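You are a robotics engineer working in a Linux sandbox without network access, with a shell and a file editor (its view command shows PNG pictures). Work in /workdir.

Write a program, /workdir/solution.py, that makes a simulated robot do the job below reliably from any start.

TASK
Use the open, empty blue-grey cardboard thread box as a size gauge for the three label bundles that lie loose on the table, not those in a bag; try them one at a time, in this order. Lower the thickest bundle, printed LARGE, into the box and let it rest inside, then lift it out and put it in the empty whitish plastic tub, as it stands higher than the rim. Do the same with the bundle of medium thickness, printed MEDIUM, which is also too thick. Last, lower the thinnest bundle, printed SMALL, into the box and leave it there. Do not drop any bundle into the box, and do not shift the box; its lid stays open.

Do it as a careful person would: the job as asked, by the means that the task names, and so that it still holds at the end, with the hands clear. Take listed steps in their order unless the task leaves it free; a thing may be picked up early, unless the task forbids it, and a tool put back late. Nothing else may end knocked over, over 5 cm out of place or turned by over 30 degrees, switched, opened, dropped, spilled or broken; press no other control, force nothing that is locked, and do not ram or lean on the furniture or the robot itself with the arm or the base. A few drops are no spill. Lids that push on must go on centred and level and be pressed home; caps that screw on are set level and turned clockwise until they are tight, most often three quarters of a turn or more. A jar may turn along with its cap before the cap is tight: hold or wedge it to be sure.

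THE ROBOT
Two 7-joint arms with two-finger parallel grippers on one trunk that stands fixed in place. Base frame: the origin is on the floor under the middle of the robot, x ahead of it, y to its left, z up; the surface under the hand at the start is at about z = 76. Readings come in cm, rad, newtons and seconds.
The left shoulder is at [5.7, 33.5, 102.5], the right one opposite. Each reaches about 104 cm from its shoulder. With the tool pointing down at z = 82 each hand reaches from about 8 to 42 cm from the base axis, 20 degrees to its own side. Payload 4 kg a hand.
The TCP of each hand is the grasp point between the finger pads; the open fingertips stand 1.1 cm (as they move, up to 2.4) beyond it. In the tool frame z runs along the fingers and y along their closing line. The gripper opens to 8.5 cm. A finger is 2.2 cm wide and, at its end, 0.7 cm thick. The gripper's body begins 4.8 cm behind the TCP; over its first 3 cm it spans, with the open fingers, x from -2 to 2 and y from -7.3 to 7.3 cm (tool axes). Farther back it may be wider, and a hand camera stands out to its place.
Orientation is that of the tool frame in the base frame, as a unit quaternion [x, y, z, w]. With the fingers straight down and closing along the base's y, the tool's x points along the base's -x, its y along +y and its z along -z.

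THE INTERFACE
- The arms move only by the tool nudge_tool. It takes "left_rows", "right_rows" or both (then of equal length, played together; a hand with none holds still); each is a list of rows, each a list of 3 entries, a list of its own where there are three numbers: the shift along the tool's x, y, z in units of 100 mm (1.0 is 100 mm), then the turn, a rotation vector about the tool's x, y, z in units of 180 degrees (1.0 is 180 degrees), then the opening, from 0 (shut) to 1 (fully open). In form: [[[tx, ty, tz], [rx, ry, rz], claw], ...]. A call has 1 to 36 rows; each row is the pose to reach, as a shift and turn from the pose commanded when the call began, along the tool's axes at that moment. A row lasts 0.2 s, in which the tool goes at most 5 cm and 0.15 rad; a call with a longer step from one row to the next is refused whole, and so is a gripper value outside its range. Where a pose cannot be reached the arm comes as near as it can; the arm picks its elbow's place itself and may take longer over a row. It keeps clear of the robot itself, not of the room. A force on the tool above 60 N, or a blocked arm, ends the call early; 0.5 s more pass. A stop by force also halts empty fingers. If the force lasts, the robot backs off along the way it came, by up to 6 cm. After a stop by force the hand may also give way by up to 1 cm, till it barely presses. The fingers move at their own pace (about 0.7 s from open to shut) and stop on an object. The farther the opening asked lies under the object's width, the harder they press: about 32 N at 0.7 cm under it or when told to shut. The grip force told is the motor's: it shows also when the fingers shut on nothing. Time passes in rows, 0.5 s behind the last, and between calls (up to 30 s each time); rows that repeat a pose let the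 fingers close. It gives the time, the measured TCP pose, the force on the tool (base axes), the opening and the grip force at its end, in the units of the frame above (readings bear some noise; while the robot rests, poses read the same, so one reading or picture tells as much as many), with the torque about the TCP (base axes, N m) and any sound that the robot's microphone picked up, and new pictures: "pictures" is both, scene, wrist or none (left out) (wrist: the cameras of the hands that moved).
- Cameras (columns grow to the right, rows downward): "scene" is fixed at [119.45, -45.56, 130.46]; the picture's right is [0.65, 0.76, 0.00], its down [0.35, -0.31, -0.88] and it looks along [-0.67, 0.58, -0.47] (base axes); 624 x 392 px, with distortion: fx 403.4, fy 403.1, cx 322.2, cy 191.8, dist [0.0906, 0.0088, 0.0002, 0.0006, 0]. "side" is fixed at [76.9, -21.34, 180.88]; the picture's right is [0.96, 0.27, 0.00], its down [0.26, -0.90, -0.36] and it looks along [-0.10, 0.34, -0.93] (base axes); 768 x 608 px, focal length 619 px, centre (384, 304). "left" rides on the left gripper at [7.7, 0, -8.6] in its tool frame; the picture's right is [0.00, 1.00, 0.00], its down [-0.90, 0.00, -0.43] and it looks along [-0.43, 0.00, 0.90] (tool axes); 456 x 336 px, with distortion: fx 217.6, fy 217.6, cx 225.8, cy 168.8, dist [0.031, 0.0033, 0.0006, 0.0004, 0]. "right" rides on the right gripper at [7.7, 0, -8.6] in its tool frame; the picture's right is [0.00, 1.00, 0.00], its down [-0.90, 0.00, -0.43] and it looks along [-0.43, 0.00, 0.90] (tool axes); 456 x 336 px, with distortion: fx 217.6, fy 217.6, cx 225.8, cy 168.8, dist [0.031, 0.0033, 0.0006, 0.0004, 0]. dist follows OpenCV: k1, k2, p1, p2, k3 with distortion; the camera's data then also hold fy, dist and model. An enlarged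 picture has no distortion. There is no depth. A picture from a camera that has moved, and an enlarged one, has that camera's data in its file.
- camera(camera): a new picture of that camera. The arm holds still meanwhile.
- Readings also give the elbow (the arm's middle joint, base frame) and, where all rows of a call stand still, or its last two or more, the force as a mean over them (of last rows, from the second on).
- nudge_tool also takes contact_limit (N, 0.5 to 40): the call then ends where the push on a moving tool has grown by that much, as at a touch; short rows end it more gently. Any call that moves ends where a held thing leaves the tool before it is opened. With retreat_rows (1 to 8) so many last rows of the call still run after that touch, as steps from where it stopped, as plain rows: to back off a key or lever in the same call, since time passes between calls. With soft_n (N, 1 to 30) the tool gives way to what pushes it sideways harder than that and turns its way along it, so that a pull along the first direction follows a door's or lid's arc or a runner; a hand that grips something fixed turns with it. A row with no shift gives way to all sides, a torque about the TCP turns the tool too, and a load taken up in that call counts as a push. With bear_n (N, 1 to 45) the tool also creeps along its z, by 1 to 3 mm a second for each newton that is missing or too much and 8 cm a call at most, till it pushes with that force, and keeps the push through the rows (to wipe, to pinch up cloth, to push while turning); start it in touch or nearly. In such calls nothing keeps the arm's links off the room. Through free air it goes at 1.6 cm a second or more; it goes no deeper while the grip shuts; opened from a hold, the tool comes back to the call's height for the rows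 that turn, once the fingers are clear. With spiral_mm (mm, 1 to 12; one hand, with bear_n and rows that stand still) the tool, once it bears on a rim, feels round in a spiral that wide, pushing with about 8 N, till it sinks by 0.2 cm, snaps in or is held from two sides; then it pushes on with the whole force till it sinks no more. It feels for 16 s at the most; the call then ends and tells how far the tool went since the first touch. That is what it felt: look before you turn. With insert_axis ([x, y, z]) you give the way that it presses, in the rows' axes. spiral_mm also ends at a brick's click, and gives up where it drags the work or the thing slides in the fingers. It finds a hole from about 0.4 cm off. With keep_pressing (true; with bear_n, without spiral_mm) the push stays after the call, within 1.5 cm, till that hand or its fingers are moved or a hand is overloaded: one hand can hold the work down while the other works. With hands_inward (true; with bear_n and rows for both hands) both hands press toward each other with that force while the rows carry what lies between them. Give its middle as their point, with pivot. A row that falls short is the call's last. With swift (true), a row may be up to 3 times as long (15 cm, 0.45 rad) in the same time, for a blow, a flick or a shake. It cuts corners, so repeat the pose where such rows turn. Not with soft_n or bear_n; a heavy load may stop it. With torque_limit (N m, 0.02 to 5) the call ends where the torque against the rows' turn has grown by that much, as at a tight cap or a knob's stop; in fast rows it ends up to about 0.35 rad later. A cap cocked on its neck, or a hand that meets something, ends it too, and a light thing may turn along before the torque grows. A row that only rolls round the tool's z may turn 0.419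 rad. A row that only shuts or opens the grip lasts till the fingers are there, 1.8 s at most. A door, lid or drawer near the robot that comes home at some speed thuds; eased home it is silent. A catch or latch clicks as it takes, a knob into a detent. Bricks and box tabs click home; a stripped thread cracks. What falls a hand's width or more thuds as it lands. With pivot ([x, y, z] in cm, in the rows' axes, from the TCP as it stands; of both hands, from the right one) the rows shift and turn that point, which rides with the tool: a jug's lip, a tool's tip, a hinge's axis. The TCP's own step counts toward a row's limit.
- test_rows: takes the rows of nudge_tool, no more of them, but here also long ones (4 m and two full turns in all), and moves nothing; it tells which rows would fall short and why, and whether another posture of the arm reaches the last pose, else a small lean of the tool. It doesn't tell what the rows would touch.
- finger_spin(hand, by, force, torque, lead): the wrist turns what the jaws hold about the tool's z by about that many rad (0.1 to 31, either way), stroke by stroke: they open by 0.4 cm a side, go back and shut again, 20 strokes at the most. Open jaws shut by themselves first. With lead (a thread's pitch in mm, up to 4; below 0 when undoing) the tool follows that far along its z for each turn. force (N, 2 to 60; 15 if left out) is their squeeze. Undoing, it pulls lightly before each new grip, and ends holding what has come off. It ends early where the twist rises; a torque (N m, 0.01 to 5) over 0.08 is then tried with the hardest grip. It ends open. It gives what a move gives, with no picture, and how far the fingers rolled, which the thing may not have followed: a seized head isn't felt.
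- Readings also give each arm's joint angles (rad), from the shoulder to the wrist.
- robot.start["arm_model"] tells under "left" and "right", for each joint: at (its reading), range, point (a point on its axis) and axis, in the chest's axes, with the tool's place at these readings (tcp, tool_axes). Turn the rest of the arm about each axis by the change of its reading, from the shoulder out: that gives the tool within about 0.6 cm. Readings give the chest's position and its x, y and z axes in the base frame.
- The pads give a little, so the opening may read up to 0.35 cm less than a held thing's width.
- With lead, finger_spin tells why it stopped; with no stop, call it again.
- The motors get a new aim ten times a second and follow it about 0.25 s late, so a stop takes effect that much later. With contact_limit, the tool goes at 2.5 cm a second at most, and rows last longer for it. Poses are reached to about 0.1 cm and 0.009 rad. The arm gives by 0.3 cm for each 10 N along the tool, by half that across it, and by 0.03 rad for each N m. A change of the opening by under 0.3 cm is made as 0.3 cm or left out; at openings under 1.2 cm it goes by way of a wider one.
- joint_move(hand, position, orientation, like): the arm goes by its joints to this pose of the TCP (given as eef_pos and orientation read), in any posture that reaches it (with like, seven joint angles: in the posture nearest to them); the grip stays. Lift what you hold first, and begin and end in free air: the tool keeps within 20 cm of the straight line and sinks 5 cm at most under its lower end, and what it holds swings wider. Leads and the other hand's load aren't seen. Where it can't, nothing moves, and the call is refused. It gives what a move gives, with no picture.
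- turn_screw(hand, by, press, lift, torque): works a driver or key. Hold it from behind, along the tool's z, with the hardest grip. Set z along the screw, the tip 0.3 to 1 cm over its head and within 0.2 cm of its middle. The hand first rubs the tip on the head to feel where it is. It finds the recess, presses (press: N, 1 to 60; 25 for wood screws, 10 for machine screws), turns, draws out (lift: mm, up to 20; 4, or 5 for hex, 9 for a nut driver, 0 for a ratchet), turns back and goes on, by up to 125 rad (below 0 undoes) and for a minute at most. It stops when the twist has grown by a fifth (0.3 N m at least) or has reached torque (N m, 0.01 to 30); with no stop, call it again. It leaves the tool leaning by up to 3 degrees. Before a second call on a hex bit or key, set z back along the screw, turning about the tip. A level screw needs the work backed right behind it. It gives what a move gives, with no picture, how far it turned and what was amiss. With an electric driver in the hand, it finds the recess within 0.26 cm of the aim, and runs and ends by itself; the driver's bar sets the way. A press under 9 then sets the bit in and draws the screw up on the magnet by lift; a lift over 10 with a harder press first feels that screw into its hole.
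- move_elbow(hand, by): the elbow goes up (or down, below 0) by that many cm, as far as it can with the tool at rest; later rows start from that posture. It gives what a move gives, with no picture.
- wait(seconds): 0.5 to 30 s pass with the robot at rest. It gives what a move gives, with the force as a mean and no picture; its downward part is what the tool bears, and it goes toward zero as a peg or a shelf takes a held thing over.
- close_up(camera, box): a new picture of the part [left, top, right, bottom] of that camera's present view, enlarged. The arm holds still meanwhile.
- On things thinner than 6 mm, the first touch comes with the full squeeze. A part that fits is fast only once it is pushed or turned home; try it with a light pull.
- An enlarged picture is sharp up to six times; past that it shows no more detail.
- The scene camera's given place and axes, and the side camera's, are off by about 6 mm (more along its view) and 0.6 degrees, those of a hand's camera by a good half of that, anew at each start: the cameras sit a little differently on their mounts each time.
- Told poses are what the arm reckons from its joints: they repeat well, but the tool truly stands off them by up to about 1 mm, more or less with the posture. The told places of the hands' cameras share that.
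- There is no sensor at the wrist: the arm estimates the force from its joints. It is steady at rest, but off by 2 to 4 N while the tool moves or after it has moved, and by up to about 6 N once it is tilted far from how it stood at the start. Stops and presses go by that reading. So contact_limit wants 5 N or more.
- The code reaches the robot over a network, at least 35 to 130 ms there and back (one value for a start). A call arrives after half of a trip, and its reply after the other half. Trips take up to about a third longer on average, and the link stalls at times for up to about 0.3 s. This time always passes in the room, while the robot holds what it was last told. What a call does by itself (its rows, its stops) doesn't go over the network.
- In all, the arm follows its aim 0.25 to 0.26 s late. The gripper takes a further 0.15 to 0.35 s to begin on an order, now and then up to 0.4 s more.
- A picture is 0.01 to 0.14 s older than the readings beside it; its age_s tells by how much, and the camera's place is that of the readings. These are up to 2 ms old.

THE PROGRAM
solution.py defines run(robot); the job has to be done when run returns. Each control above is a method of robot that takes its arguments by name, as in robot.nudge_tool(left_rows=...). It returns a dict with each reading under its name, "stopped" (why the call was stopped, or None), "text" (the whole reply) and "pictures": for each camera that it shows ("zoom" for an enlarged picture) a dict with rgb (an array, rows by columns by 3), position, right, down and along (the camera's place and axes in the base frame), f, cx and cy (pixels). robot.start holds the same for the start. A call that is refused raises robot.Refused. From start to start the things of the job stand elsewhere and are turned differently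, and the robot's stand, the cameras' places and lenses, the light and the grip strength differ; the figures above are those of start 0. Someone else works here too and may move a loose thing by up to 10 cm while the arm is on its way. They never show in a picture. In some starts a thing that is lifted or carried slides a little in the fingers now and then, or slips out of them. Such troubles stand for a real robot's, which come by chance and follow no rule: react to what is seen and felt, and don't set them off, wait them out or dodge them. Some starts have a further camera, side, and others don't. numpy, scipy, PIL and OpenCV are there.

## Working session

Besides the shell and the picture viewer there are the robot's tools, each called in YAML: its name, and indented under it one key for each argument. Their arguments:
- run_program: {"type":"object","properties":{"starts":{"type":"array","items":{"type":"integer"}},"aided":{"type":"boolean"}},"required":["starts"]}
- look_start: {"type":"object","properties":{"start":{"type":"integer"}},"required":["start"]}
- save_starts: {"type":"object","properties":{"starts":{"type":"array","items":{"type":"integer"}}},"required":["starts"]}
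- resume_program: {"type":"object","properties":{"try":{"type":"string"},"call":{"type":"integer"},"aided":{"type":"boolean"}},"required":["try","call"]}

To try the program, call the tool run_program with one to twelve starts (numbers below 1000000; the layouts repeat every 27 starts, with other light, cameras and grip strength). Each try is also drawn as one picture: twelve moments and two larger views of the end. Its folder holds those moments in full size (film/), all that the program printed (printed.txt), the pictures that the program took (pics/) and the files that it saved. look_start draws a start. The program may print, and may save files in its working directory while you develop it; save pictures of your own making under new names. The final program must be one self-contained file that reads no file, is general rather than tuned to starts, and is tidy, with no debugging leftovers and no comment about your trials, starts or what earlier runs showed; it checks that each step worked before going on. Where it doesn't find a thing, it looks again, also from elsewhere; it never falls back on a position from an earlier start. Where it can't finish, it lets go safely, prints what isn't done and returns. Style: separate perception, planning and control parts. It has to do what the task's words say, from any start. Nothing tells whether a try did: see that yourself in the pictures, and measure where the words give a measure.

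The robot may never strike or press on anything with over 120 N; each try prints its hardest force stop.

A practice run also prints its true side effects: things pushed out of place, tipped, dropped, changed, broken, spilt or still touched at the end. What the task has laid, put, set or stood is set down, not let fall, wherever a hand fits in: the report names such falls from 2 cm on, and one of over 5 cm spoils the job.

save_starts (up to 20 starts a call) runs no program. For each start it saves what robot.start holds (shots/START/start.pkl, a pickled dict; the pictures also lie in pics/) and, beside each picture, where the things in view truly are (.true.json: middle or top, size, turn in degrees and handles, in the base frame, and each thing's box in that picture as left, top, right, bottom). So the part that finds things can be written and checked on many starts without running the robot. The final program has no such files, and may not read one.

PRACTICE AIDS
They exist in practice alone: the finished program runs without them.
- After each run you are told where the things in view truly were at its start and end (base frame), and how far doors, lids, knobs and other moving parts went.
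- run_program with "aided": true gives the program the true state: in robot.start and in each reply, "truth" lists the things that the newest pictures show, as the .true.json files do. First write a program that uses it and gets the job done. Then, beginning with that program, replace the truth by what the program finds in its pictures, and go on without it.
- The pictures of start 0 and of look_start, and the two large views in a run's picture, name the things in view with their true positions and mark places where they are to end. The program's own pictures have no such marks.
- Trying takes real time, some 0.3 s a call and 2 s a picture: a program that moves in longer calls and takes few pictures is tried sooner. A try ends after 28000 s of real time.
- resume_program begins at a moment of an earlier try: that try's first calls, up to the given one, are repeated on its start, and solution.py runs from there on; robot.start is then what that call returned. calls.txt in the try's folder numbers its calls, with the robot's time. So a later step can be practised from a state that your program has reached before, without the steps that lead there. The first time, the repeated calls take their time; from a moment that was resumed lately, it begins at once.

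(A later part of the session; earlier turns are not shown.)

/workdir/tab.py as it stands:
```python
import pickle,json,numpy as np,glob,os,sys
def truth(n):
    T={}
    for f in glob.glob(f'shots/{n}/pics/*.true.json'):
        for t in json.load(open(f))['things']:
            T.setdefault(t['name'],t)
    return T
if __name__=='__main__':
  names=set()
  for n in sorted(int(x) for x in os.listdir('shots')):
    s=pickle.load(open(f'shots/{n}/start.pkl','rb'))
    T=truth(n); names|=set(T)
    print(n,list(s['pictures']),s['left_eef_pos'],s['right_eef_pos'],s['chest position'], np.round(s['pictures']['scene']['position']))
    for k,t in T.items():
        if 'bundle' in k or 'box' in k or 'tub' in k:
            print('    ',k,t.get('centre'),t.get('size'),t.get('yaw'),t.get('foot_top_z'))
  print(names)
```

View /workdir/v/side.png

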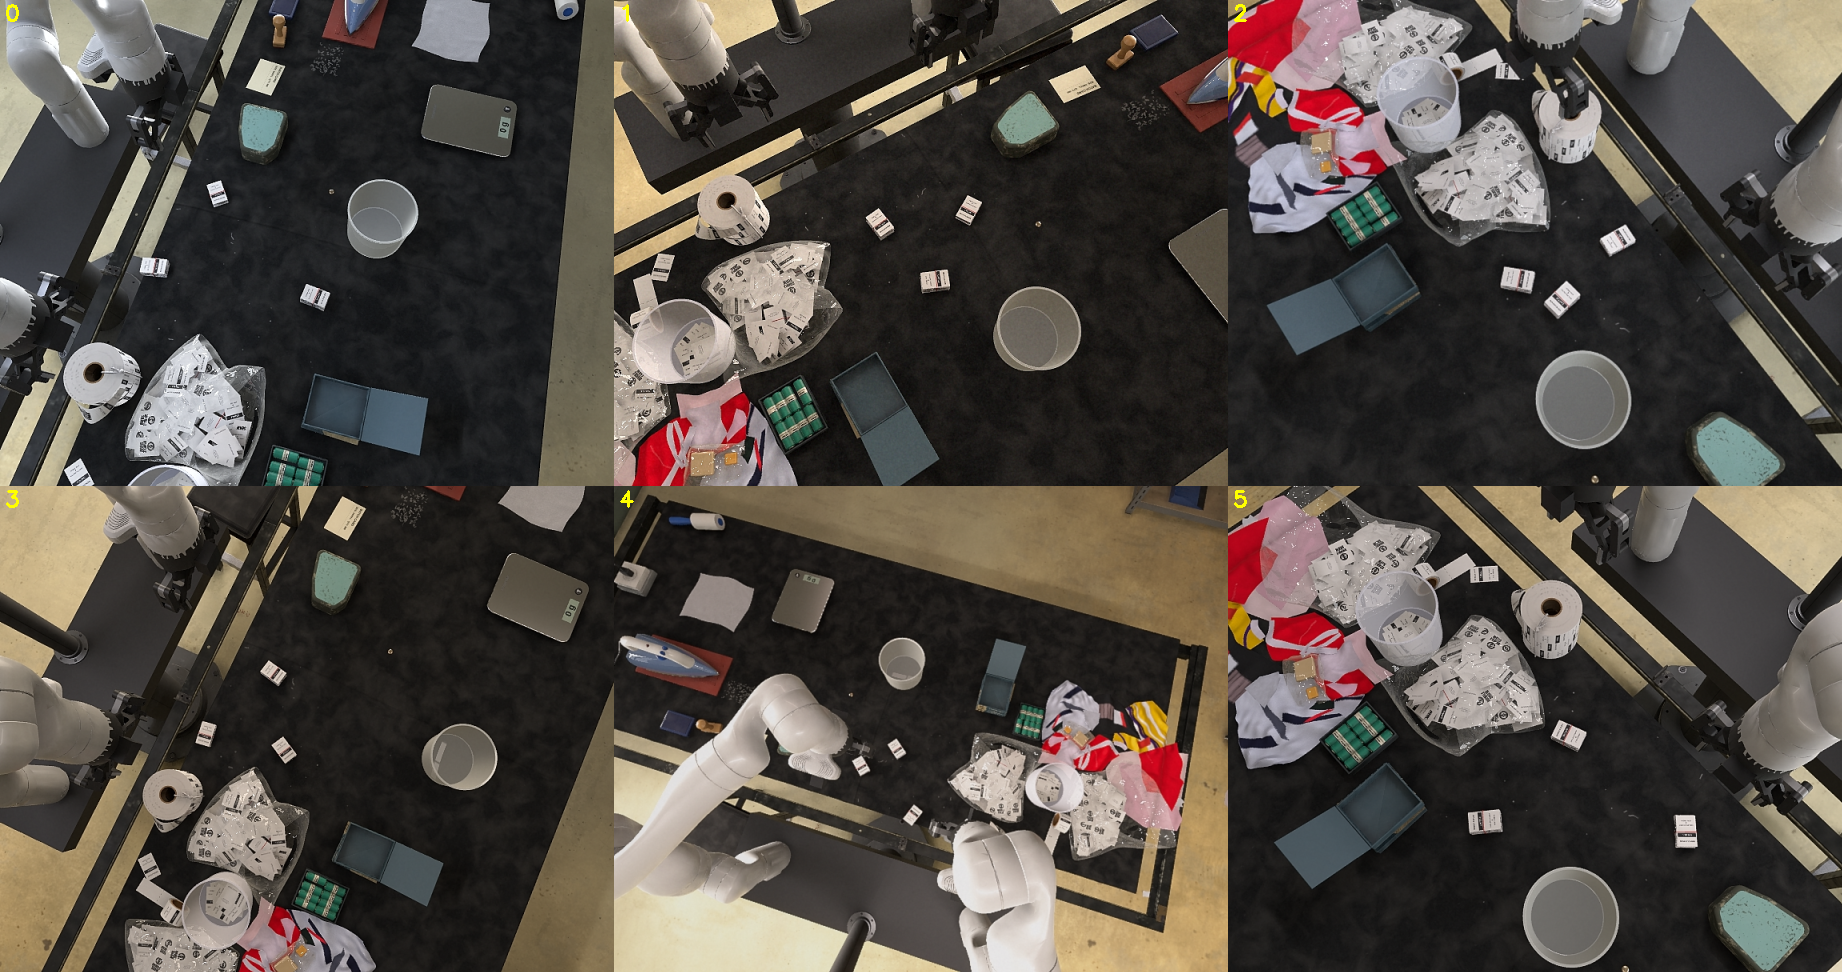

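View /workdir/v/scene.png

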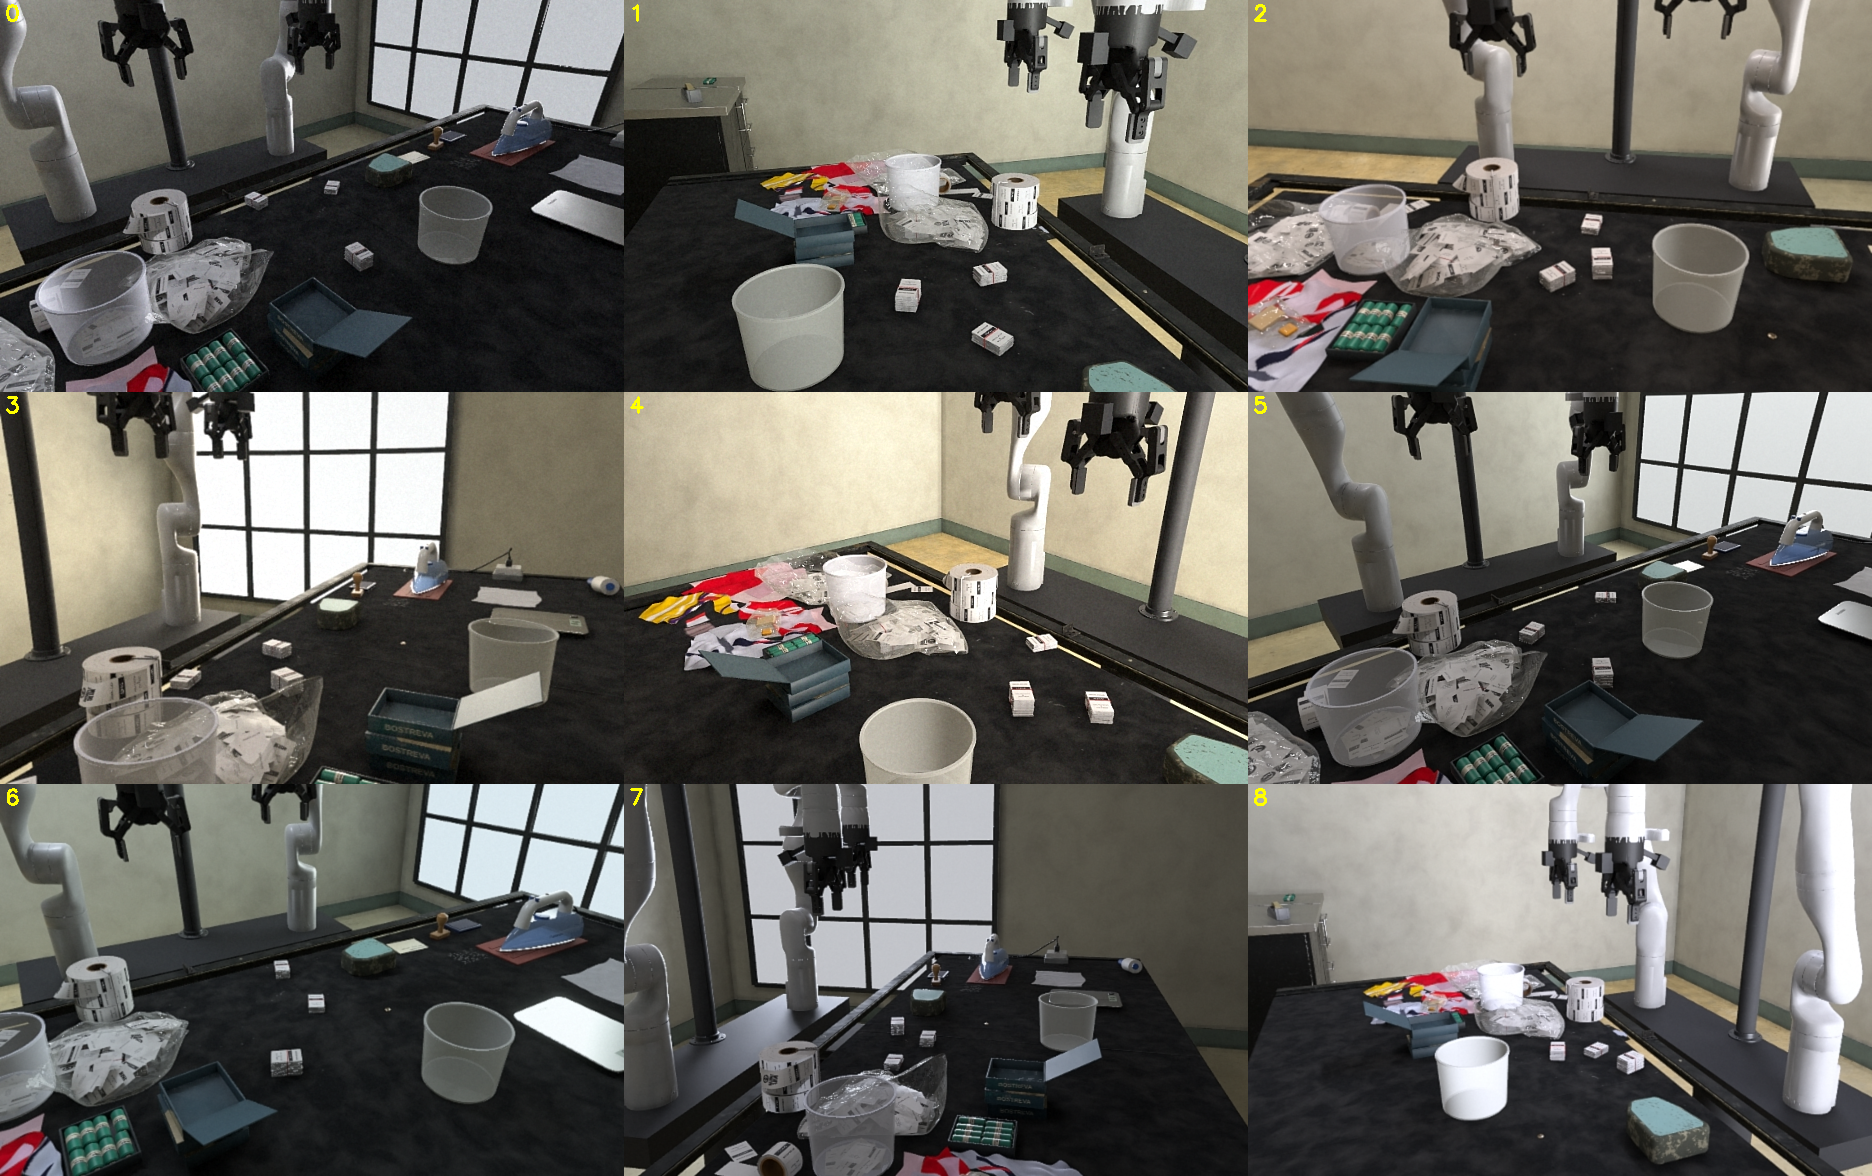

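```bash
cd /workdir
cat > lib0.py <<'E'
import numpy as np, cv2, pickle
from scipy.spatial.transform import Rotation as Rot
def Rz(a): return Rot.from_euler('z',a,degrees=True).as_matrix()
def Ry(a): return Rot.from_euler('y',a,degrees=True).as_matrix()
def ori(az,tilt,flip=True):
    """tool leaning so that z points along azimuth az, tilt from vertical; flip: camera on far/up side"""
    R0=np.diag([1.,-1,-1]) if flip else np.diag([-1.,1,-1])
    return Rz(az)@Ry(-tilt)@R0
class H:
    def __init__(s,robot):
        s.r=robot; s.last=robot.start; s.claw={'left':1.,'right':1.}
    def pose(s,h):
        return np.array(s.last[h+'_eef_pos']),Rot.from_quat(s.last[h+'_orientation']).as_matrix()
    def rows(s,h,p,R,claw,step=4.0,rs=0.12,rv=None):
        p0,R0=s.pose(h)
        d=R0.T@(np.array(p)-p0)
        if rv is None: rv=Rot.from_matrix(R0.T@R).as_rotvec()
        n=int(max(1,np.ceil(np.linalg.norm(d)/step),np.ceil(np.linalg.norm(rv)/rs)))
        return [[list(d*i/n/10),list(rv*i/n/np.pi),claw] for i in range(1,n+1)]
    def go(s,h,p,R,claw=None,pics=None,step=4.0,**kw):
        if claw is None: claw=s.claw[h]
        s.claw[h]=claw
        while True:
            rows=s.rows(h,p,R,claw,step)
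            a={h+'_rows':rows[:36]}
            if pics and len(rows)<=36: a['pictures']=pics
            s.last=s.r.nudge_tool(**a,**kw)
            if len(rows)<=36 or s.last['stopped']: break
        q,Q=s.pose(h)
        print(h,'t',s.last['time_s'],'err',np.round(q-p,2),np.round(np.degrees(Rot.from_matrix(Q.T@R).magnitude()),2),s.last['stopped'],s.last[h+'_joint angles'],s.last[h+'_wrist_force'])
        return s.last
def proj(c,P):
    P=np.atleast_2d(P)-c['position']
    z=P@c['along']; x=P@c['right']/z; y=P@c['down']/z
    if 'dist' in c:
        k1,k2,p1,p2,k3=c['dist']; r2=x*x+y*y; f=1+k1*r2+k2*r2*r2+k3*r2**3
        x,y=x*f+2*p1*x*y+p2*(r2+2*x*x),y*f+p1*(r2+2*y*y)+2*p2*x*y
    return np.stack([c['f']*x+c['cx'],c.get('fy',c['f'])*y+c['cy']],-1)
E
cat lib0.py > solution.py; cat >> solution.py <<'E'
def run(robot):
    h=H(robot); log=[]
    print([k for k in dir(robot) if not k.startswith('_')])
    sc=robot.start['pictures']['scene']
    def zoom(cam,P,half,tag):
        c=robot.start['pictures'][cam]
        u,v=proj(c,P)[0]
        r=robot.close_up(camera=cam,box=[int(u-half),int(v-half),int(u+half),int(v+half)])
        log.append((tag,r,dict(h.last))); print(tag,r['text'])
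    # gripper views
    az=np.degrees(np.arctan2(5-0,129-60))
    h.go('left',[45,35,112],ori(0,0,False))
    h.go('right',[62,-3,100],ori(0,0,False),claw=3.5/8.5)
    print(h.last['text'])
    zoom('scene',[62,-3,110],95,'front')
    h.go('right',[62,-3,100],ori(90,0,False))
    zoom('scene',[62,-3,110],95,'side')
    h.go('right',[62,-3,100],ori(0,0,False))
    h.go('right',[62,-3,100],ori(-90,0,False))
    zoom('scene',[62,-3,110],95,'side2')
    h.go('right',[62,-3,100],ori(0,0,False),claw=1)
    zoom('scene',[62,-3,110],95,'open')
    zoom('scene',[76,-20,82],70,'box')
    zoom('scene',[59,15.6,82],50,'tub')
    print(robot.test_rows(right_rows=h.rows('right',[62,-3,100],ori(90,0,True),1))['text'])
    print(robot.test_rows(right_rows=h.rows('right',[90,-3,100],ori(0,0,False),1)))
    pickle.dump(log,open('log.pkl','wb'))
E
```

```text
(no output)
```

run_program:
  starts: [2]
  aided: true

```text
start 2: the program crashed; ended at 17 s after 11 calls; force stops 0; side effects: none; picture: runs/003_start2/film.png
truly, at the start (base frame, cm): bundle of 200 LARGE labels middle [51.2, -0.3, 77.6], turned -81.0 degrees; top thread box middle [76.6, -19.8, 82.4], turned -89.0 degrees; spare tub middle [59.0, 15.6, 81.9], turned 179.0 degrees; bundle of 150 MEDIUM labels middle [55.6, -7.8, 77.2], turned 45.0 degrees; bundle of 100 SMALL labels middle [36.3, -3.7, 76.8], turned 85.0 degrees; ribbon end of the tied rolls middle [32.5, -31.1, 83.7], its own corners [[37.2, -27.5, 82.7], [27.2, -29.4, 80.8], [26.7, -28.9, 84.2], [37.2, -27.5, 86.2]], 53% lying open; tied label rolls middle [31.7, -26.3, 81.6], turned -90.0 degrees; care label middle [47.5, -27.7, 79.5], its own corners [[50.3, -25.9, 79.4], [47.1, -24.4, 79.4], [44.7, -29.4, 79.6], [47.9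, -30.9, 79.7]], 100% lying open; size label middle [44.4, -22.3, 78.1], its own corners [[41.5, -21.0, 77.1], [42.0, -24.5, 77.6], [47.3, -23.5, 79.0], [46.8, -20.1, 78.6]], 100% lying open; size label middle [44.8, -23.8, 78.3], its own corners [[46.2, -20.7, 78.3], [42.8, -21.4, 77.2], [43.5, -26.8, 78.6], [46.8, -26.1, 79.4]], 100% lying open; size label middle [47.7, -24.8, 78.7], its own corners [[50.7, -26.1, 78.9], [50.1, -22.6, 78.4], [44.7, -23.7, 78.1], [45.3, -27.0, 78.8]], 100% lying open; care label middle [44.9, -26.4, 78.5], its own corners [[42.2, -28.0, 77.5], [44.8, -29.7, 78.8], [47.7, -24.9, 79.4], [44.9, -23.2, 78.0]], 100% lying open; care label middle [45.6, -19.6, 78.1], its own corners [[42.7, -21.1, 77.5], [45.5, -22.9, 78.4], [48.5, -18.2, 78.6], [45.7, -16.3, 77.8]], 100% lying open; care label middle [47.5, -24.8, 78.6], its own corners [[46.4, -27.9, 78.9], [49.8, -27.1, 79.1], [48.7, -21.7, 78.2], [45.3, -22.5, 78.0]], 100% lying open; care label middle [44.9, -20.5, 77.9], its own corners [[44.2, -17.3, 77.5], [41.9, -19.8, 76.8], [45.6, -23.7, 78.4], [47.9, -21.2, 79.0]], 100% lying open; size label middle [46.8, -18.9, 78.2], its own corners [[43.9, -17.5, 77.3], [44.3, -21.0, 77.8], [49.7, -20.3, 79.0], [49.3, -16.8, 78.7]], 100% lying open
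truly, at the end (base frame, cm): bundle of 200 LARGE labels middle [51.2, -0.3, 77.6], turned -81.0 degrees; top thread box middle [76.6, -19.8, 82.4], turned -89.0 degrees; spare tub middle [59.0, 15.6, 81.9], turned 179.0 degrees; bundle of 150 MEDIUM labels middle [55.6, -7.8, 77.2], turned 45.0 degrees; bundle of 100 SMALL labels middle [36.3, -3.7, 76.8], turned 85.0 degrees; middle thread box lid middle [76.7, -20.4, 81.1], turned to -0.0 degrees (shut 0.0, open 150.0); brand label middle [50.5, -19.8, 77.6], its own corners [[51.8, -22.8, 77.6], [53.7, -19.9, 77.1], [49.1, -16.7, 77.7], [47.2, -19.6, 78.1]], 100% lying open; care label middle [54.6, -22.8, 78.3], its own corners [[56.2, -25.7, 78.5], [57.9, -22.6, 78.2], [53.0, -19.9, 78.0], [51.3, -23.0, 78.2]], 100% lying open; care label middle [47.2, -18.4, 78.0], its own corners [[50.2, -17.2, 78.5], [47.5, -15.1, 77.8], [44.1, -19.5, 77.6], [46.8, -21.6, 78.3]], 100% lying open; middle thread box middle [76.7, -20.4, 79.8], turned -91.0 degrees; size label middle [46.8, -18.9, 78.2], its own corners [[43.9, -17.5, 77.3], [44.3, -21.0, 77.8], [49.7, -20.3, 79.0], [49.3, -16.8, 78.7]], 100% lying open; care label middle [46.5, -16.9, 76.9], its own corners [[47.7, -19.8, 78.0], [49.7, -17.2, 76.8], [45.2, -13.9, 76.1], [43.2, -16.6, 77.0]], 100% lying open; bottom thread box lid middle [77.0, -19.9, 78.5], turned to -0.0 degrees (shut 0.0, open 150.0); care label middle [51.0, -23.1, 78.3], its own corners [[52.5, -20.1, 78.1], [49.0, -20.4, 78.1], [49.5, -25.9, 79.0], [53.0, -25.7, 78.3]], 100% lying open; size label middle [57.8, -26.0, 78.7], its own corners [[57.9, -22.7, 78.4], [54.9, -24.4, 78.8], [57.6, -29.3, 79.0], [60.6, -27.6, 78.4]], 100% lying open; care label middle [53.5, -25.1, 78.9], its own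 corners [[56.8, -25.0, 78.7], [54.8, -22.1, 78.6], [50.2, -25.3, 79.2], [52.2, -28.2, 79.2]], 100% lying open
truly, parts that move: middle thread box lid turns from 0 (shut) to 150 (open) degrees: -0 at the start, -0 to -0 on the way, -0 at the end; bottom thread box lid turns from 0 (shut) to 150 (open) degrees: -0 at the start, -0 to -0 on the way, -0 at the end
['Refused', 'start']
left t 2.4 err [-0.05  0.02  0.05] 0.16 None [-0.536, 0.232, -0.63, 1.401, 0.134, 1.55, 3.06] [0.0, -0.7, 0.3]
right t 4.6 err [ 0.02  0.05 -0.05] 0.32 None [0.274, 0.979, -0.862, 0.632, 0.686, 1.705, 2.396] [0.0, -0.2, -1.1]
time_s: 4.6
left_eef_pos: [44.95, 35.02, 112.04]
left_orientation: [0.0, 1.0, 0.0, 0.0]
left_wrist_force: [0.4, 0.7, -0.3]
left_moment: [-0.14, 0.13, 0.06]
left_finger_gap: 8.52
left_finger_force: 0.2
left_joint angles: [-0.532, 0.232, -0.627, 1.401, 0.136, 1.552, 3.058]
left_elbow: [13.69, 38.29, 143.49]
right_eef_pos: [62.02, -2.95, 99.95]
right_orientation: [0.002, 1.0, 0.0, -0.002]
right_wrist_force: [0.0, -0.2, -1.1]
right_moment: [0.03, 0.03, -0.12]
right_finger_gap: 3.49
right_finger_force: 0.0
right_joint angles: [0.274, 0.979, -0.862, 0.632, 0.686, 1.705, 2.396]
right_elbow: [39.6, -24.41, 126.4]
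right joints allow a turn about the tool's z of: [5.76, -0.698]
chest position: [-0.0, -0.01, 102.47]
chest axes: [[1.0, 0.0, 0.0], [0.0, 1.0, 0.0], [0.0, 0.0, 1.0]]
front 2.06 times; it has an f, cx and cy of its own
right t 8.1 err [-0.07  0.01 -0.07] 41.84 None [0.237, 1.264, -1.963, 0.651, 1.693, 2.047, 3.06] [0.5, 0.4, -1.7]
side 2.06 times; it has an f, cx and cy of its own
right t 10.3 err [-0.07 -0.03  0.04] 0.26 None [0.208, 1.138, -1.522, 0.646, 1.267, 1.883, 2.253] [1.1, -0.2, -1.1]
right t 13.7 err [0.03 0.02 0.  ] 0.32 None [0.218, 1.105, -1.382, 0.621, 1.141, 1.845, 0.714] [-0.8, -0.6, 0.4]
side2 2.06 times; it has an f, cx and cy of its own
right t 17.2 err [ 0.04 -0.02  0.03] 0.26 None [0.211, 1.14, -1.518, 0.634, 1.264, 1.885, 2.255] [-0.5, 0.7, -0.2]
open 2.06 times; it has an f, cx and cy of its own
Traceback (most recent call last):
  File "solution.py", line 61, in run
    zoom('scene',[76,-20,82],70,'box')
    ~~~~^^^^^^^^^^^^^^^^^^^^^^^^^^^^^^
  File "solution.py", line 46, in zoom
    r=robot.close_up(camera=cam,box=[int(u-half),int(v-half),int(u+half),int(v+half)])
Refused: 397 is not a number from 0 to 392
```

```bash
cd /workdir; ls runs/003_start2 runs/003_start2/pics; cat runs/003_start2/calls.txt | cut -c1-200; python3 - <<'E'
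import cv2,glob,numpy as np
fs=sorted(glob.glob('runs/003_start2/pics/*zoom*.png'))
ims=[cv2.imread(f) for f in fs]
print([i.shape for i in ims])
ims=[(255*(cv2.resize(i,None,fx=1.2,fy=1.2)/255.)**0.5).astype(np.uint8) for i in ims]
cv2.imwrite('v/a.png',np.hstack(ims))
E
```

```text
runs/003_start2:
calls.txt
film
film.png
pics
printed.txt
solution.py

runs/003_start2/pics:
000_left.json
000_left.png
000_right.json
000_right.png
000_scene.json
000_scene.png
000_side.json
000_side.png
003_zoom.json
003_zoom.png
006_zoom.json
006_zoom.png
010_zoom.json
010_zoom.png
012_zoom.json
012_zoom.png
1 2.4 s nudge_tool
2 4.6 s nudge_tool
3 4.7 s close_up
4 8.1 s nudge_tool
5 8.2 s close_up
6 10.3 s nudge_tool
7 13.7 s nudge_tool
8 13.8 s close_up
9 17.2 s nudge_tool
10 17.3 s close_up
[(388, 624, 3), (388, 624, 3), (388, 624, 3), (388, 624, 3)]
```

View /workdir/v/a.png

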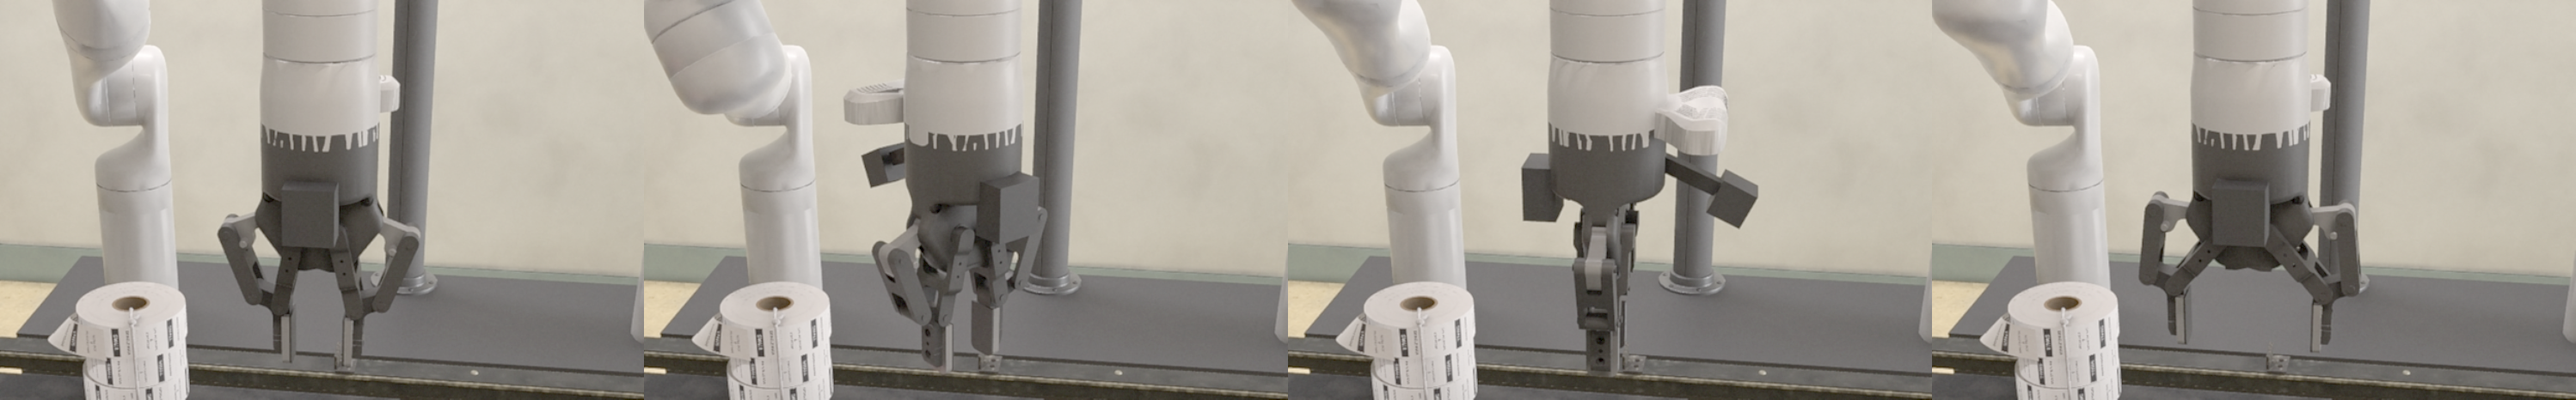

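```bash
cd /workdir; cat lib0.py > solution.py; cat >> solution.py <<'E'
def run(robot):
    h=H(robot); log=[]
    def zoom(cam,P,half,tag):
        c=robot.start['pictures'][cam]
        u,v=proj(c,P)[0]; Hh,W=c['rgb'].shape[:2]
        r=robot.close_up(camera=cam,box=[max(0,int(u-half)),max(0,int(v-half)),min(W,int(u+half)),min(Hh,int(v+half))])
        log.append((tag,r['pictures'],{k:v for k,v in h.last.items() if k!='pictures'}))
    def pic(cam,tag):
        r=robot.camera(camera=cam)
        log.append((tag,r['pictures'],{k:v for k,v in h.last.items() if k!='pictures'}))
    c=robot.start['pictures']['scene']['position']
    M=np.array([66,-3,110.]); d=c-M; az=np.degrees(np.arctan2(d[1],d[0])); el=np.degrees(np.arcsin(d[2]/np.linalg.norm(d)))
    R=ori(az,el,False); P=M+R[:,2]*7
    h.go('left',[45,30,112],ori(-30,0,False))
    h.go('right',P,R,claw=3.5/8.5)
    zoom('scene',M,62,'front')
    h.go('right',P,R@Rz(90))
    zoom('scene',M,62,'side')
    h.go('right',P,R@Rz(179))
    zoom('scene',M,62,'back')
    h.go('right',P,R@Rz(179),claw=1)
    zoom('scene',M,62,'open')
    h.go('right',P,R@Rz(179),claw=5/8.5)
    zoom('scene',M,62,'5')
    zoom('scene',[76,-20,82],60,'box')
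    zoom('scene',[59,15.6,82],45,'tub')
    h.go('right',[68,-18,98],ori(10,30,True),claw=1)
    pic('right','overbox')
    h.go('right',[72,-19,92],ori(10,30,True),claw=1)
    pic('right','overbox2')
    h.go('right',[53,-4,95],ori(30,25,True),claw=1)
    pic('right','overb')
    h.go('right',[55.6,-7.8,84],ori(45,20,True),claw=1)
    pic('right','overb2')
    r=robot.close_up(camera='right',box=[170,100,290,220]); log.append(('zb',r['pictures'],{}))
    h.go('right',[55.6,-7.8,100],ori(45,20,True),claw=1)
    h.go('right',[55,12,100],ori(45,25,True),claw=1)
    pic('right','overtub')
    print(robot.test_rows(right_rows=h.rows('right',[90,-3,100],ori(0,0,True),1)))
    pickle.dump(log,open('log.pkl','wb'))
E
```

```text
(no output)
```

run_program:
  starts: [2]
  aided: true

```text
start 2: the program ran to its end; ended at 28 s after 26 calls; force stops 0; side effects: none; picture: runs/004_start2/film.png
truly, at the start (base frame, cm): bundle of 200 LARGE labels middle [51.2, -0.3, 77.6], turned -81.0 degrees; top thread box middle [76.6, -19.8, 82.4], turned -89.0 degrees; spare tub middle [59.0, 15.6, 81.9], turned 179.0 degrees; bundle of 150 MEDIUM labels middle [55.6, -7.8, 77.2], turned 45.0 degrees; bundle of 100 SMALL labels middle [36.3, -3.7, 76.8], turned 85.0 degrees; ribbon end of the tied rolls middle [32.5, -31.1, 83.7], its own corners [[37.2, -27.5, 82.7], [27.2, -29.4, 80.8], [26.7, -28.9, 84.2], [37.2, -27.5, 86.2]], 53% lying open; tied label rolls middle [31.7, -26.3, 81.6], turned -90.0 degrees; care label middle [47.5, -27.7, 79.5], its own corners [[50.3, -25.9, 79.4], [47.1, -24.4, 79.4], [44.7, -29.4, 79.6], [47.9, -30.9, 79.7]], 100% lying open; size label middle [44.4, -22.3, 78.1], its own corners [[41.5, -21.0, 77.1],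 [42.0, -24.5, 77.6], [47.3, -23.5, 79.0], [46.8, -20.1, 78.6]], 100% lying open; size label middle [44.8, -23.8, 78.3], its own corners [[46.2, -20.7, 78.3], [42.8, -21.4, 77.2], [43.5, -26.8, 78.6], [46.8, -26.1, 79.4]], 100% lying open; size label middle [47.7, -24.8, 78.7], its own corners [[50.7, -26.1, 78.9], [50.1, -22.6, 78.4], [44.7, -23.7, 78.1], [45.3, -27.0, 78.8]], 100% lying open; care label middle [44.9, -26.4, 78.5], its own corners [[42.2, -28.0, 77.5], [44.8, -29.7, 78.8], [47.7, -24.9, 79.4], [44.9, -23.2, 78.0]], 100% lying open; care label middle [45.6, -19.6, 78.1], its own corners [[42.7, -21.1, 77.5], [45.5, -22.9, 78.4], [48.5, -18.2, 78.6], [45.7, -16.3, 77.8]], 100% lying open; care label middle [47.5, -24.8, 78.6], its own corners [[46.4, -27.9, 78.9], [49.8, -27.1, 79.1], [48.7, -21.7, 78.2], [45.3, -22.5, 78.0]], 100% lying open; care label middle [44.9, -20.5, 77.9], its own corners [[44.2, -17.3, 77.5], [41.9, -19.8, 76.8], [45.6, -23.7, 78.4], [47.9, -21.2, 79.0]], 100% lying open; size label middle [46.8, -18.9, 78.2], its own corners [[43.9, -17.5, 77.3], [44.3, -21.0, 77.8], [49.7, -20.3, 79.0], [49.3, -16.8, 78.7]], 100% lying open
truly, at the end (base frame, cm): bundle of 200 LARGE labels middle [51.2, -0.3, 77.6], turned -81.0 degrees; top thread box middle [76.6, -19.8, 82.4], turned -89.0 degrees; spare tub middle [59.0, 15.6, 81.9], turned 179.0 degrees; bundle of 150 MEDIUM labels middle [55.6, -7.8, 77.2], turned 45.0 degrees; bundle of 100 SMALL labels middle [36.3, -3.7, 76.8], turned 85.0 degrees; press stud middle [63.9, 27.2, 76.2], turned -90.0 degrees; concrete weight middle [43.2, 36.1, 78.6], turned -90.0 degrees; care label middle [46.5, -16.9, 76.9], its own corners [[47.7, -19.8, 78.0], [49.7, -17.2, 76.8], [45.2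, -13.9, 76.1], [43.2, -16.6, 77.0]], 100% lying open; care label middle [47.2, -18.4, 78.0], its own corners [[50.2, -17.2, 78.5], [47.5, -15.1, 77.8], [44.1, -19.5, 77.6], [46.8, -21.6, 78.3]], 100% lying open; size label middle [46.8, -18.9, 78.2], its own corners [[43.9, -17.5, 77.3], [44.3, -21.0, 77.8], [49.7, -20.3, 79.0], [49.3, -16.8, 78.7]], 100% lying open; brand label middle [50.5, -19.8, 77.6], its own corners [[51.8, -22.8, 77.6], [53.7, -19.9, 77.1], [49.1, -16.7, 77.7], [47.2, -19.6, 78.1]], 100% lying open; care label middle [44.6, -18.7, 77.4], its own corners [[47.6, -17.6, 78.1], [45.1, -15.4, 77.3], [41.5, -19.8, 76.7], [44.1, -22.0, 77.5]], 100% lying open; care label middle [45.6, -19.6, 78.1], its own corners [[42.7, -21.1, 77.5], [45.5, -22.9, 78.4], [48.5, -18.2, 78.6], [45.7, -16.3, 77.8]], 100% lying open; care label middle [44.9, -20.5, 77.9], its own corners [[44.2, -17.3, 77.5], [41.9, -19.8, 76.8], [45.6, -23.7, 78.4], [47.9, -21.2, 79.0]], 100% lying open; bagged bundle of 100 care labels middle [48.0, -20.8, 76.8], turned -104.0 degrees; care label middle [54.6, -22.8, 78.3], its own corners [[56.2, -25.7, 78.5], [57.9, -22.6, 78.2], [53.0, -19.9, 78.0], [51.3, -23.0, 78.2]], 100% lying open
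truly, parts that move: middle thread box lid turns from 0 (shut) to 150 (open) degrees: -0 at the start, -0 to -0 on the way, -0 at the end; top thread box lid turns from 0 (shut) to 150 (open) degrees: 150 at the start, 150 to 150 on the way, 150 at the end; bottom thread box lid turns from 0 (shut) to 150 (open) degrees: -0 at the start, -0 to -0 on the way, -0 at the end
ilt': 0, 'foot_top_z': [76.0, 81.2]}, {'name': 'care label', 'centre': [46.5, -16.9, 76.9], 'corners': [[49.7, -17.2, 76.8], [45.2, -13.9, 76.1], [43.2, -16.6, 77.0], [47.7, -19.8, 78.0]], 'top_z': 78.0, 'own_corners': [[47.7, -19.8, 78.0], [49.7, -17.2, 76.8], [45.2, -13.9, 76.1], [43.2, -16.6, 77.0]], 'lies_open': 1.0}, {'name': 'care label', 'centre': [47.2, -18.4, 78.0], 'corners': [[50.2, -17.2, 78.5], [47.5, -15.1, 77.8], [44.1, -19.5, 77.6], [46.8, -21.6, 78.3]], 'top_z': 78.5, 'own_corners': [[50.2, -17.2, 78.5], [47.5, -15.1, 77.8], [44.1, -19.5, 77.6], [46.8, -21.6, 78.3]], 'lies_open': 1.0}, {'name': 'size label', 'centre': [46.8, -18.9, 78.2], 'corners': [[49.7, -20.3, 79.0], [49.3, -16.8, 78.7], [43.9, -17.5, 77.3], [44.3, -21.0, 77.8]], 'top_z': 79.0, 'own_corners': [[43.9, -17.5, 77.3], [44.3, -21.0, 77.8], [49.7, -20.3, 79.0], [49.3, -16.8, 78.7]], 'lies_open': 1.0}, {'name': 'brand label', 'centre': [50.5, -19.8, 77.6], 'corners': [[53.7, -19.9, 77.1], [49.1, -16.7, 77.7], [47.2, -19.6, 78.1], [51.8, -22.8, 77.6]], 'top_z': 78.1, 'own_corners': [[51.8, -22.8, 77.6], [53.7, -19.9, 77.1], [49.1, -16.7, 77.7], [47.2, -19.6, 78.1]], 'lies_open': 1.0}, {'name': 'care label', 'centre': [44.6, -18.7, 77.4], 'corners': [[47.6, -17.6, 78.1], [45.1, -15.4, 77.3], [41.5, -19.8, 76.7], [44.1, -22.0, 77.5]], 'top_z': 78.1, 'own_corners': [[47.6, -17.6, 78.1], [45.1, -15.4, 77.3], [41.5, -19.8, 76.7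], [44.1, -22.0, 77.5]], 'lies_open': 1.0}, {'name': 'care label', 'centre': [45.6, -19.6, 78.1], 'corners': [[48.5, -18.2, 78.6], [45.7, -16.3, 77.8], [42.7, -21.1, 77.5], [45.5, -22.9, 78.4]], 'top_z': 78.6, 'own_corners': [[42.7, -21.1, 77.5], [45.5, -22.9, 78.4], [48.5, -18.2, 78.6], [45.7, -16.3, 77.8]], 'lies_open': 1.0}, {'name': 'care label', 'centre': [44.9, -20.5, 77.9], 'corners': [[47.9, -21.2, 79.0], [44.2, -17.3, 77.5], [41.9, -19.8, 76.8], [45.6, -23.7, 78.4]], 'top_z': 79.0, 'own_corners': [[44.2, -17.3, 77.5], [41.9, -19.8, 76.8], [45.6, -23.7, 78.4], [47.9, -21.2, 79.0]], 'lies_open': 1.0}, {'name': 'bagged bundle of 100 care labels', 'centre': [48.0, -20.8, 76.8], 'size': [3.5, 5.6, 1.6], 'yaw': -104.0, 'tilt': 0, 'foot_top_z': [76.0, 77.6]}, {'name': 'care label', 'centre': [54.6, -22.8, 78.3], 'corners': [[57.9, -22.6, 78.2], [53.0, -19.9, 78.0], [51.3, -23.0, 78.2], [56.2, -25.7, 78.5]], 'top_z': 78.6, 'own_corners': [[56.2, -25.7, 78.5], [57.9, -22.6, 78.2], [53.0, -19.9, 78.0], [51.3, -23.0, 78.2]], 'lies_open': 1.0}], 'pictures': {}}
```

```bash
cd /workdir; cut -c1-420 runs/004_start2/printed.txt; python3 - <<'E'
import pickle,numpy as np,cv2
from lib0 import *
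log=pickle.load(open('runs/004_start2/log.pkl','rb'))
out=[]
for tag,pics,st in log[:4]:
    c=pics['zoom']; p=np.array(st['right_eef_pos']); R=Rot.from_quat(st['right_orientation']).as_matrix()
    ax=0 if tag=='side' else 1
    S=22
    a=np.arange(-11,11,1/S); z=np.arange(-18,4,1/S)
    A,Z=np.meshgrid(a,z)
    P=p+A[...,None]*R[:,ax]+Z[...,None]*R[:,2]
    uv=proj(c,P.reshape(-1,3)).reshape(*A.shape,2).astype(np.float32)
    im=cv2.remap(c['rgb'][:,:,::-1],uv[...,0],uv[...,1],cv2.INTER_CUBIC)
    im=(255*(im/255.)**0.5).astype(np.uint8)
    for k in range(-10,11,2):
        cv2.line(im,(int((k+11)*S),0),(int((k+11)*S),im.shape[0]),(0,0,255) if k==0 else (255,150,0),1); cv2.putText(im,str(k),(int((k+11)*S)+2,12),0,0.4,(0,0,0),1)
    for k in range(-16,4,2):
        cv2.line(im,(0,int((k+18)*S)),(im.shape[1],int((k+18)*S)),(0,0,255) if k==0 else (255,150,0),1); cv2.putText(im,str(k),(2,int((k+18)*S)-2),0,0.4,(0,0,0),1)
    out.append(im)
cv2.imwrite('v/a.png',cv2.resize(np.vstack([np.hstack(out[:2]),np.hstack(out[2:])]),None,fx=1.5,fy=1.5))
ims=[cv2.resize(list(p.values())[0]['rgb'][:,:,::-1],(608,448)) for t,p,s in log[5:]]
cv2.imwrite('v/b.png',np.vstack([np.hstack(ims[:4]),np.hstack(ims[4:8])]))
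print([(t,list(p.values())[0]['rgb'].shape) for t,p,s in log])
E
```

```text
left t 3.4 err [-0.08 -0.1   0.04] 0.23 None [-0.784, 0.52, -1.468, 1.388, 0.52, 1.679, 3.056] [1.0, 2.9, 0.5]
right t 6.6 err [-0.02 -0.01  0.02] 0.25 None [0.194, 0.85, -0.878, 0.885, 0.85, 1.34, 2.421] [-1.5, 1.2, -0.6]
right t 10.8 err [ 0.07 -0.05 -0.02] 0.29 None [0.269, 0.798, -0.632, 0.881, 0.651, 1.279, 0.93] [-1.2, 0.0, -1.9]
right t 14.1 err [-0.01  0.02  0.03] 0.29 None [0.367, 0.747, -0.356, 0.895, 0.426, 1.218, -0.532] [-0.3, 1.5, -2.3]
right t 15.5 err [-0.02  0.03 -0.08] 0.3 None [0.363, 0.747, -0.36, 0.901, 0.426, 1.213, -0.524] [-0.6, 1.4, -1.2]
right t 16.8 err [-0.01  0.01  0.01] 0.23 None [0.367, 0.749, -0.356, 0.895, 0.426, 1.22, -0.531] [-1.0, 2.0, -0.9]
right t 19.5 err [0.12 0.05 0.01] 0.35 None [0.0, 0.546, -0.398, 1.525, 0.454, 0.618, -0.421] [-0.7, 0.0, -0.4]
right t 21.3 err [-0.07 -0.09  0.02] 0.29 None [0.016, 0.682, -0.339, 1.485, 0.494, 0.517, -0.428] [0.7, 0.5, 0.1]
right t 23.5 err [-0.06  0.03  0.  ] 0.44 None [0.204, 0.459, -0.506, 1.763, 0.482, 0.583, -0.449] [1.5, 2.5, 0.9]
right t 24.8 err [0.1  0.11 0.03] 0.47 None [0.024, 0.716, -0.572, 1.768, 0.557, 0.459, -0.093] [-0.4, 0.1, 0.8]
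right t 26.4 err [-0.05 -0.08  0.03] 0.2 None [-0.115, 0.527, -0.801, 1.541, 0.377, 0.89, 0.047] [0.8, 0.0, -0.6]
right t 27.9 err [ 0.09  0.07 -0.21] 0.38 None [0.391, 0.689, -0.654, 1.253, 0.538, 0.916, -0.304] [1.1, 0.2, -0.9]
{'stopped': None, 'text': 'right hand would fall short: row 5, 6, 7, 8, 9, 10 (row 5: joint 4 at its end (1 is at the shoulder); short by 1.5 cm and 0.035 rad; no clear posture reaches the last pose from here)', 'right hand would fall short': 'row 5, 6, 7, 8, 9, 10 (row 5: joint 4 at its end (1 is at the shoulder); short by 1.5 cm and 0.035 rad; no clear posture reaches the last pose from here)', 'truth': [{'name': '
[('front', (388, 624, 3)), ('side', (388, 624, 3)), ('back', (388, 624, 3)), ('open', (388, 624, 3)), ('5', (388, 624, 3)), ('box', (388, 624, 3)), ('tub', (388, 624, 3)), ('overbox', (336, 456, 3)), ('overbox2', (336, 456, 3)), ('overb', (336, 456, 3)), ('overb2', (336, 456, 3)), ('zb', (334, 456, 3)), ('overtub', (336, 456, 3))]
```

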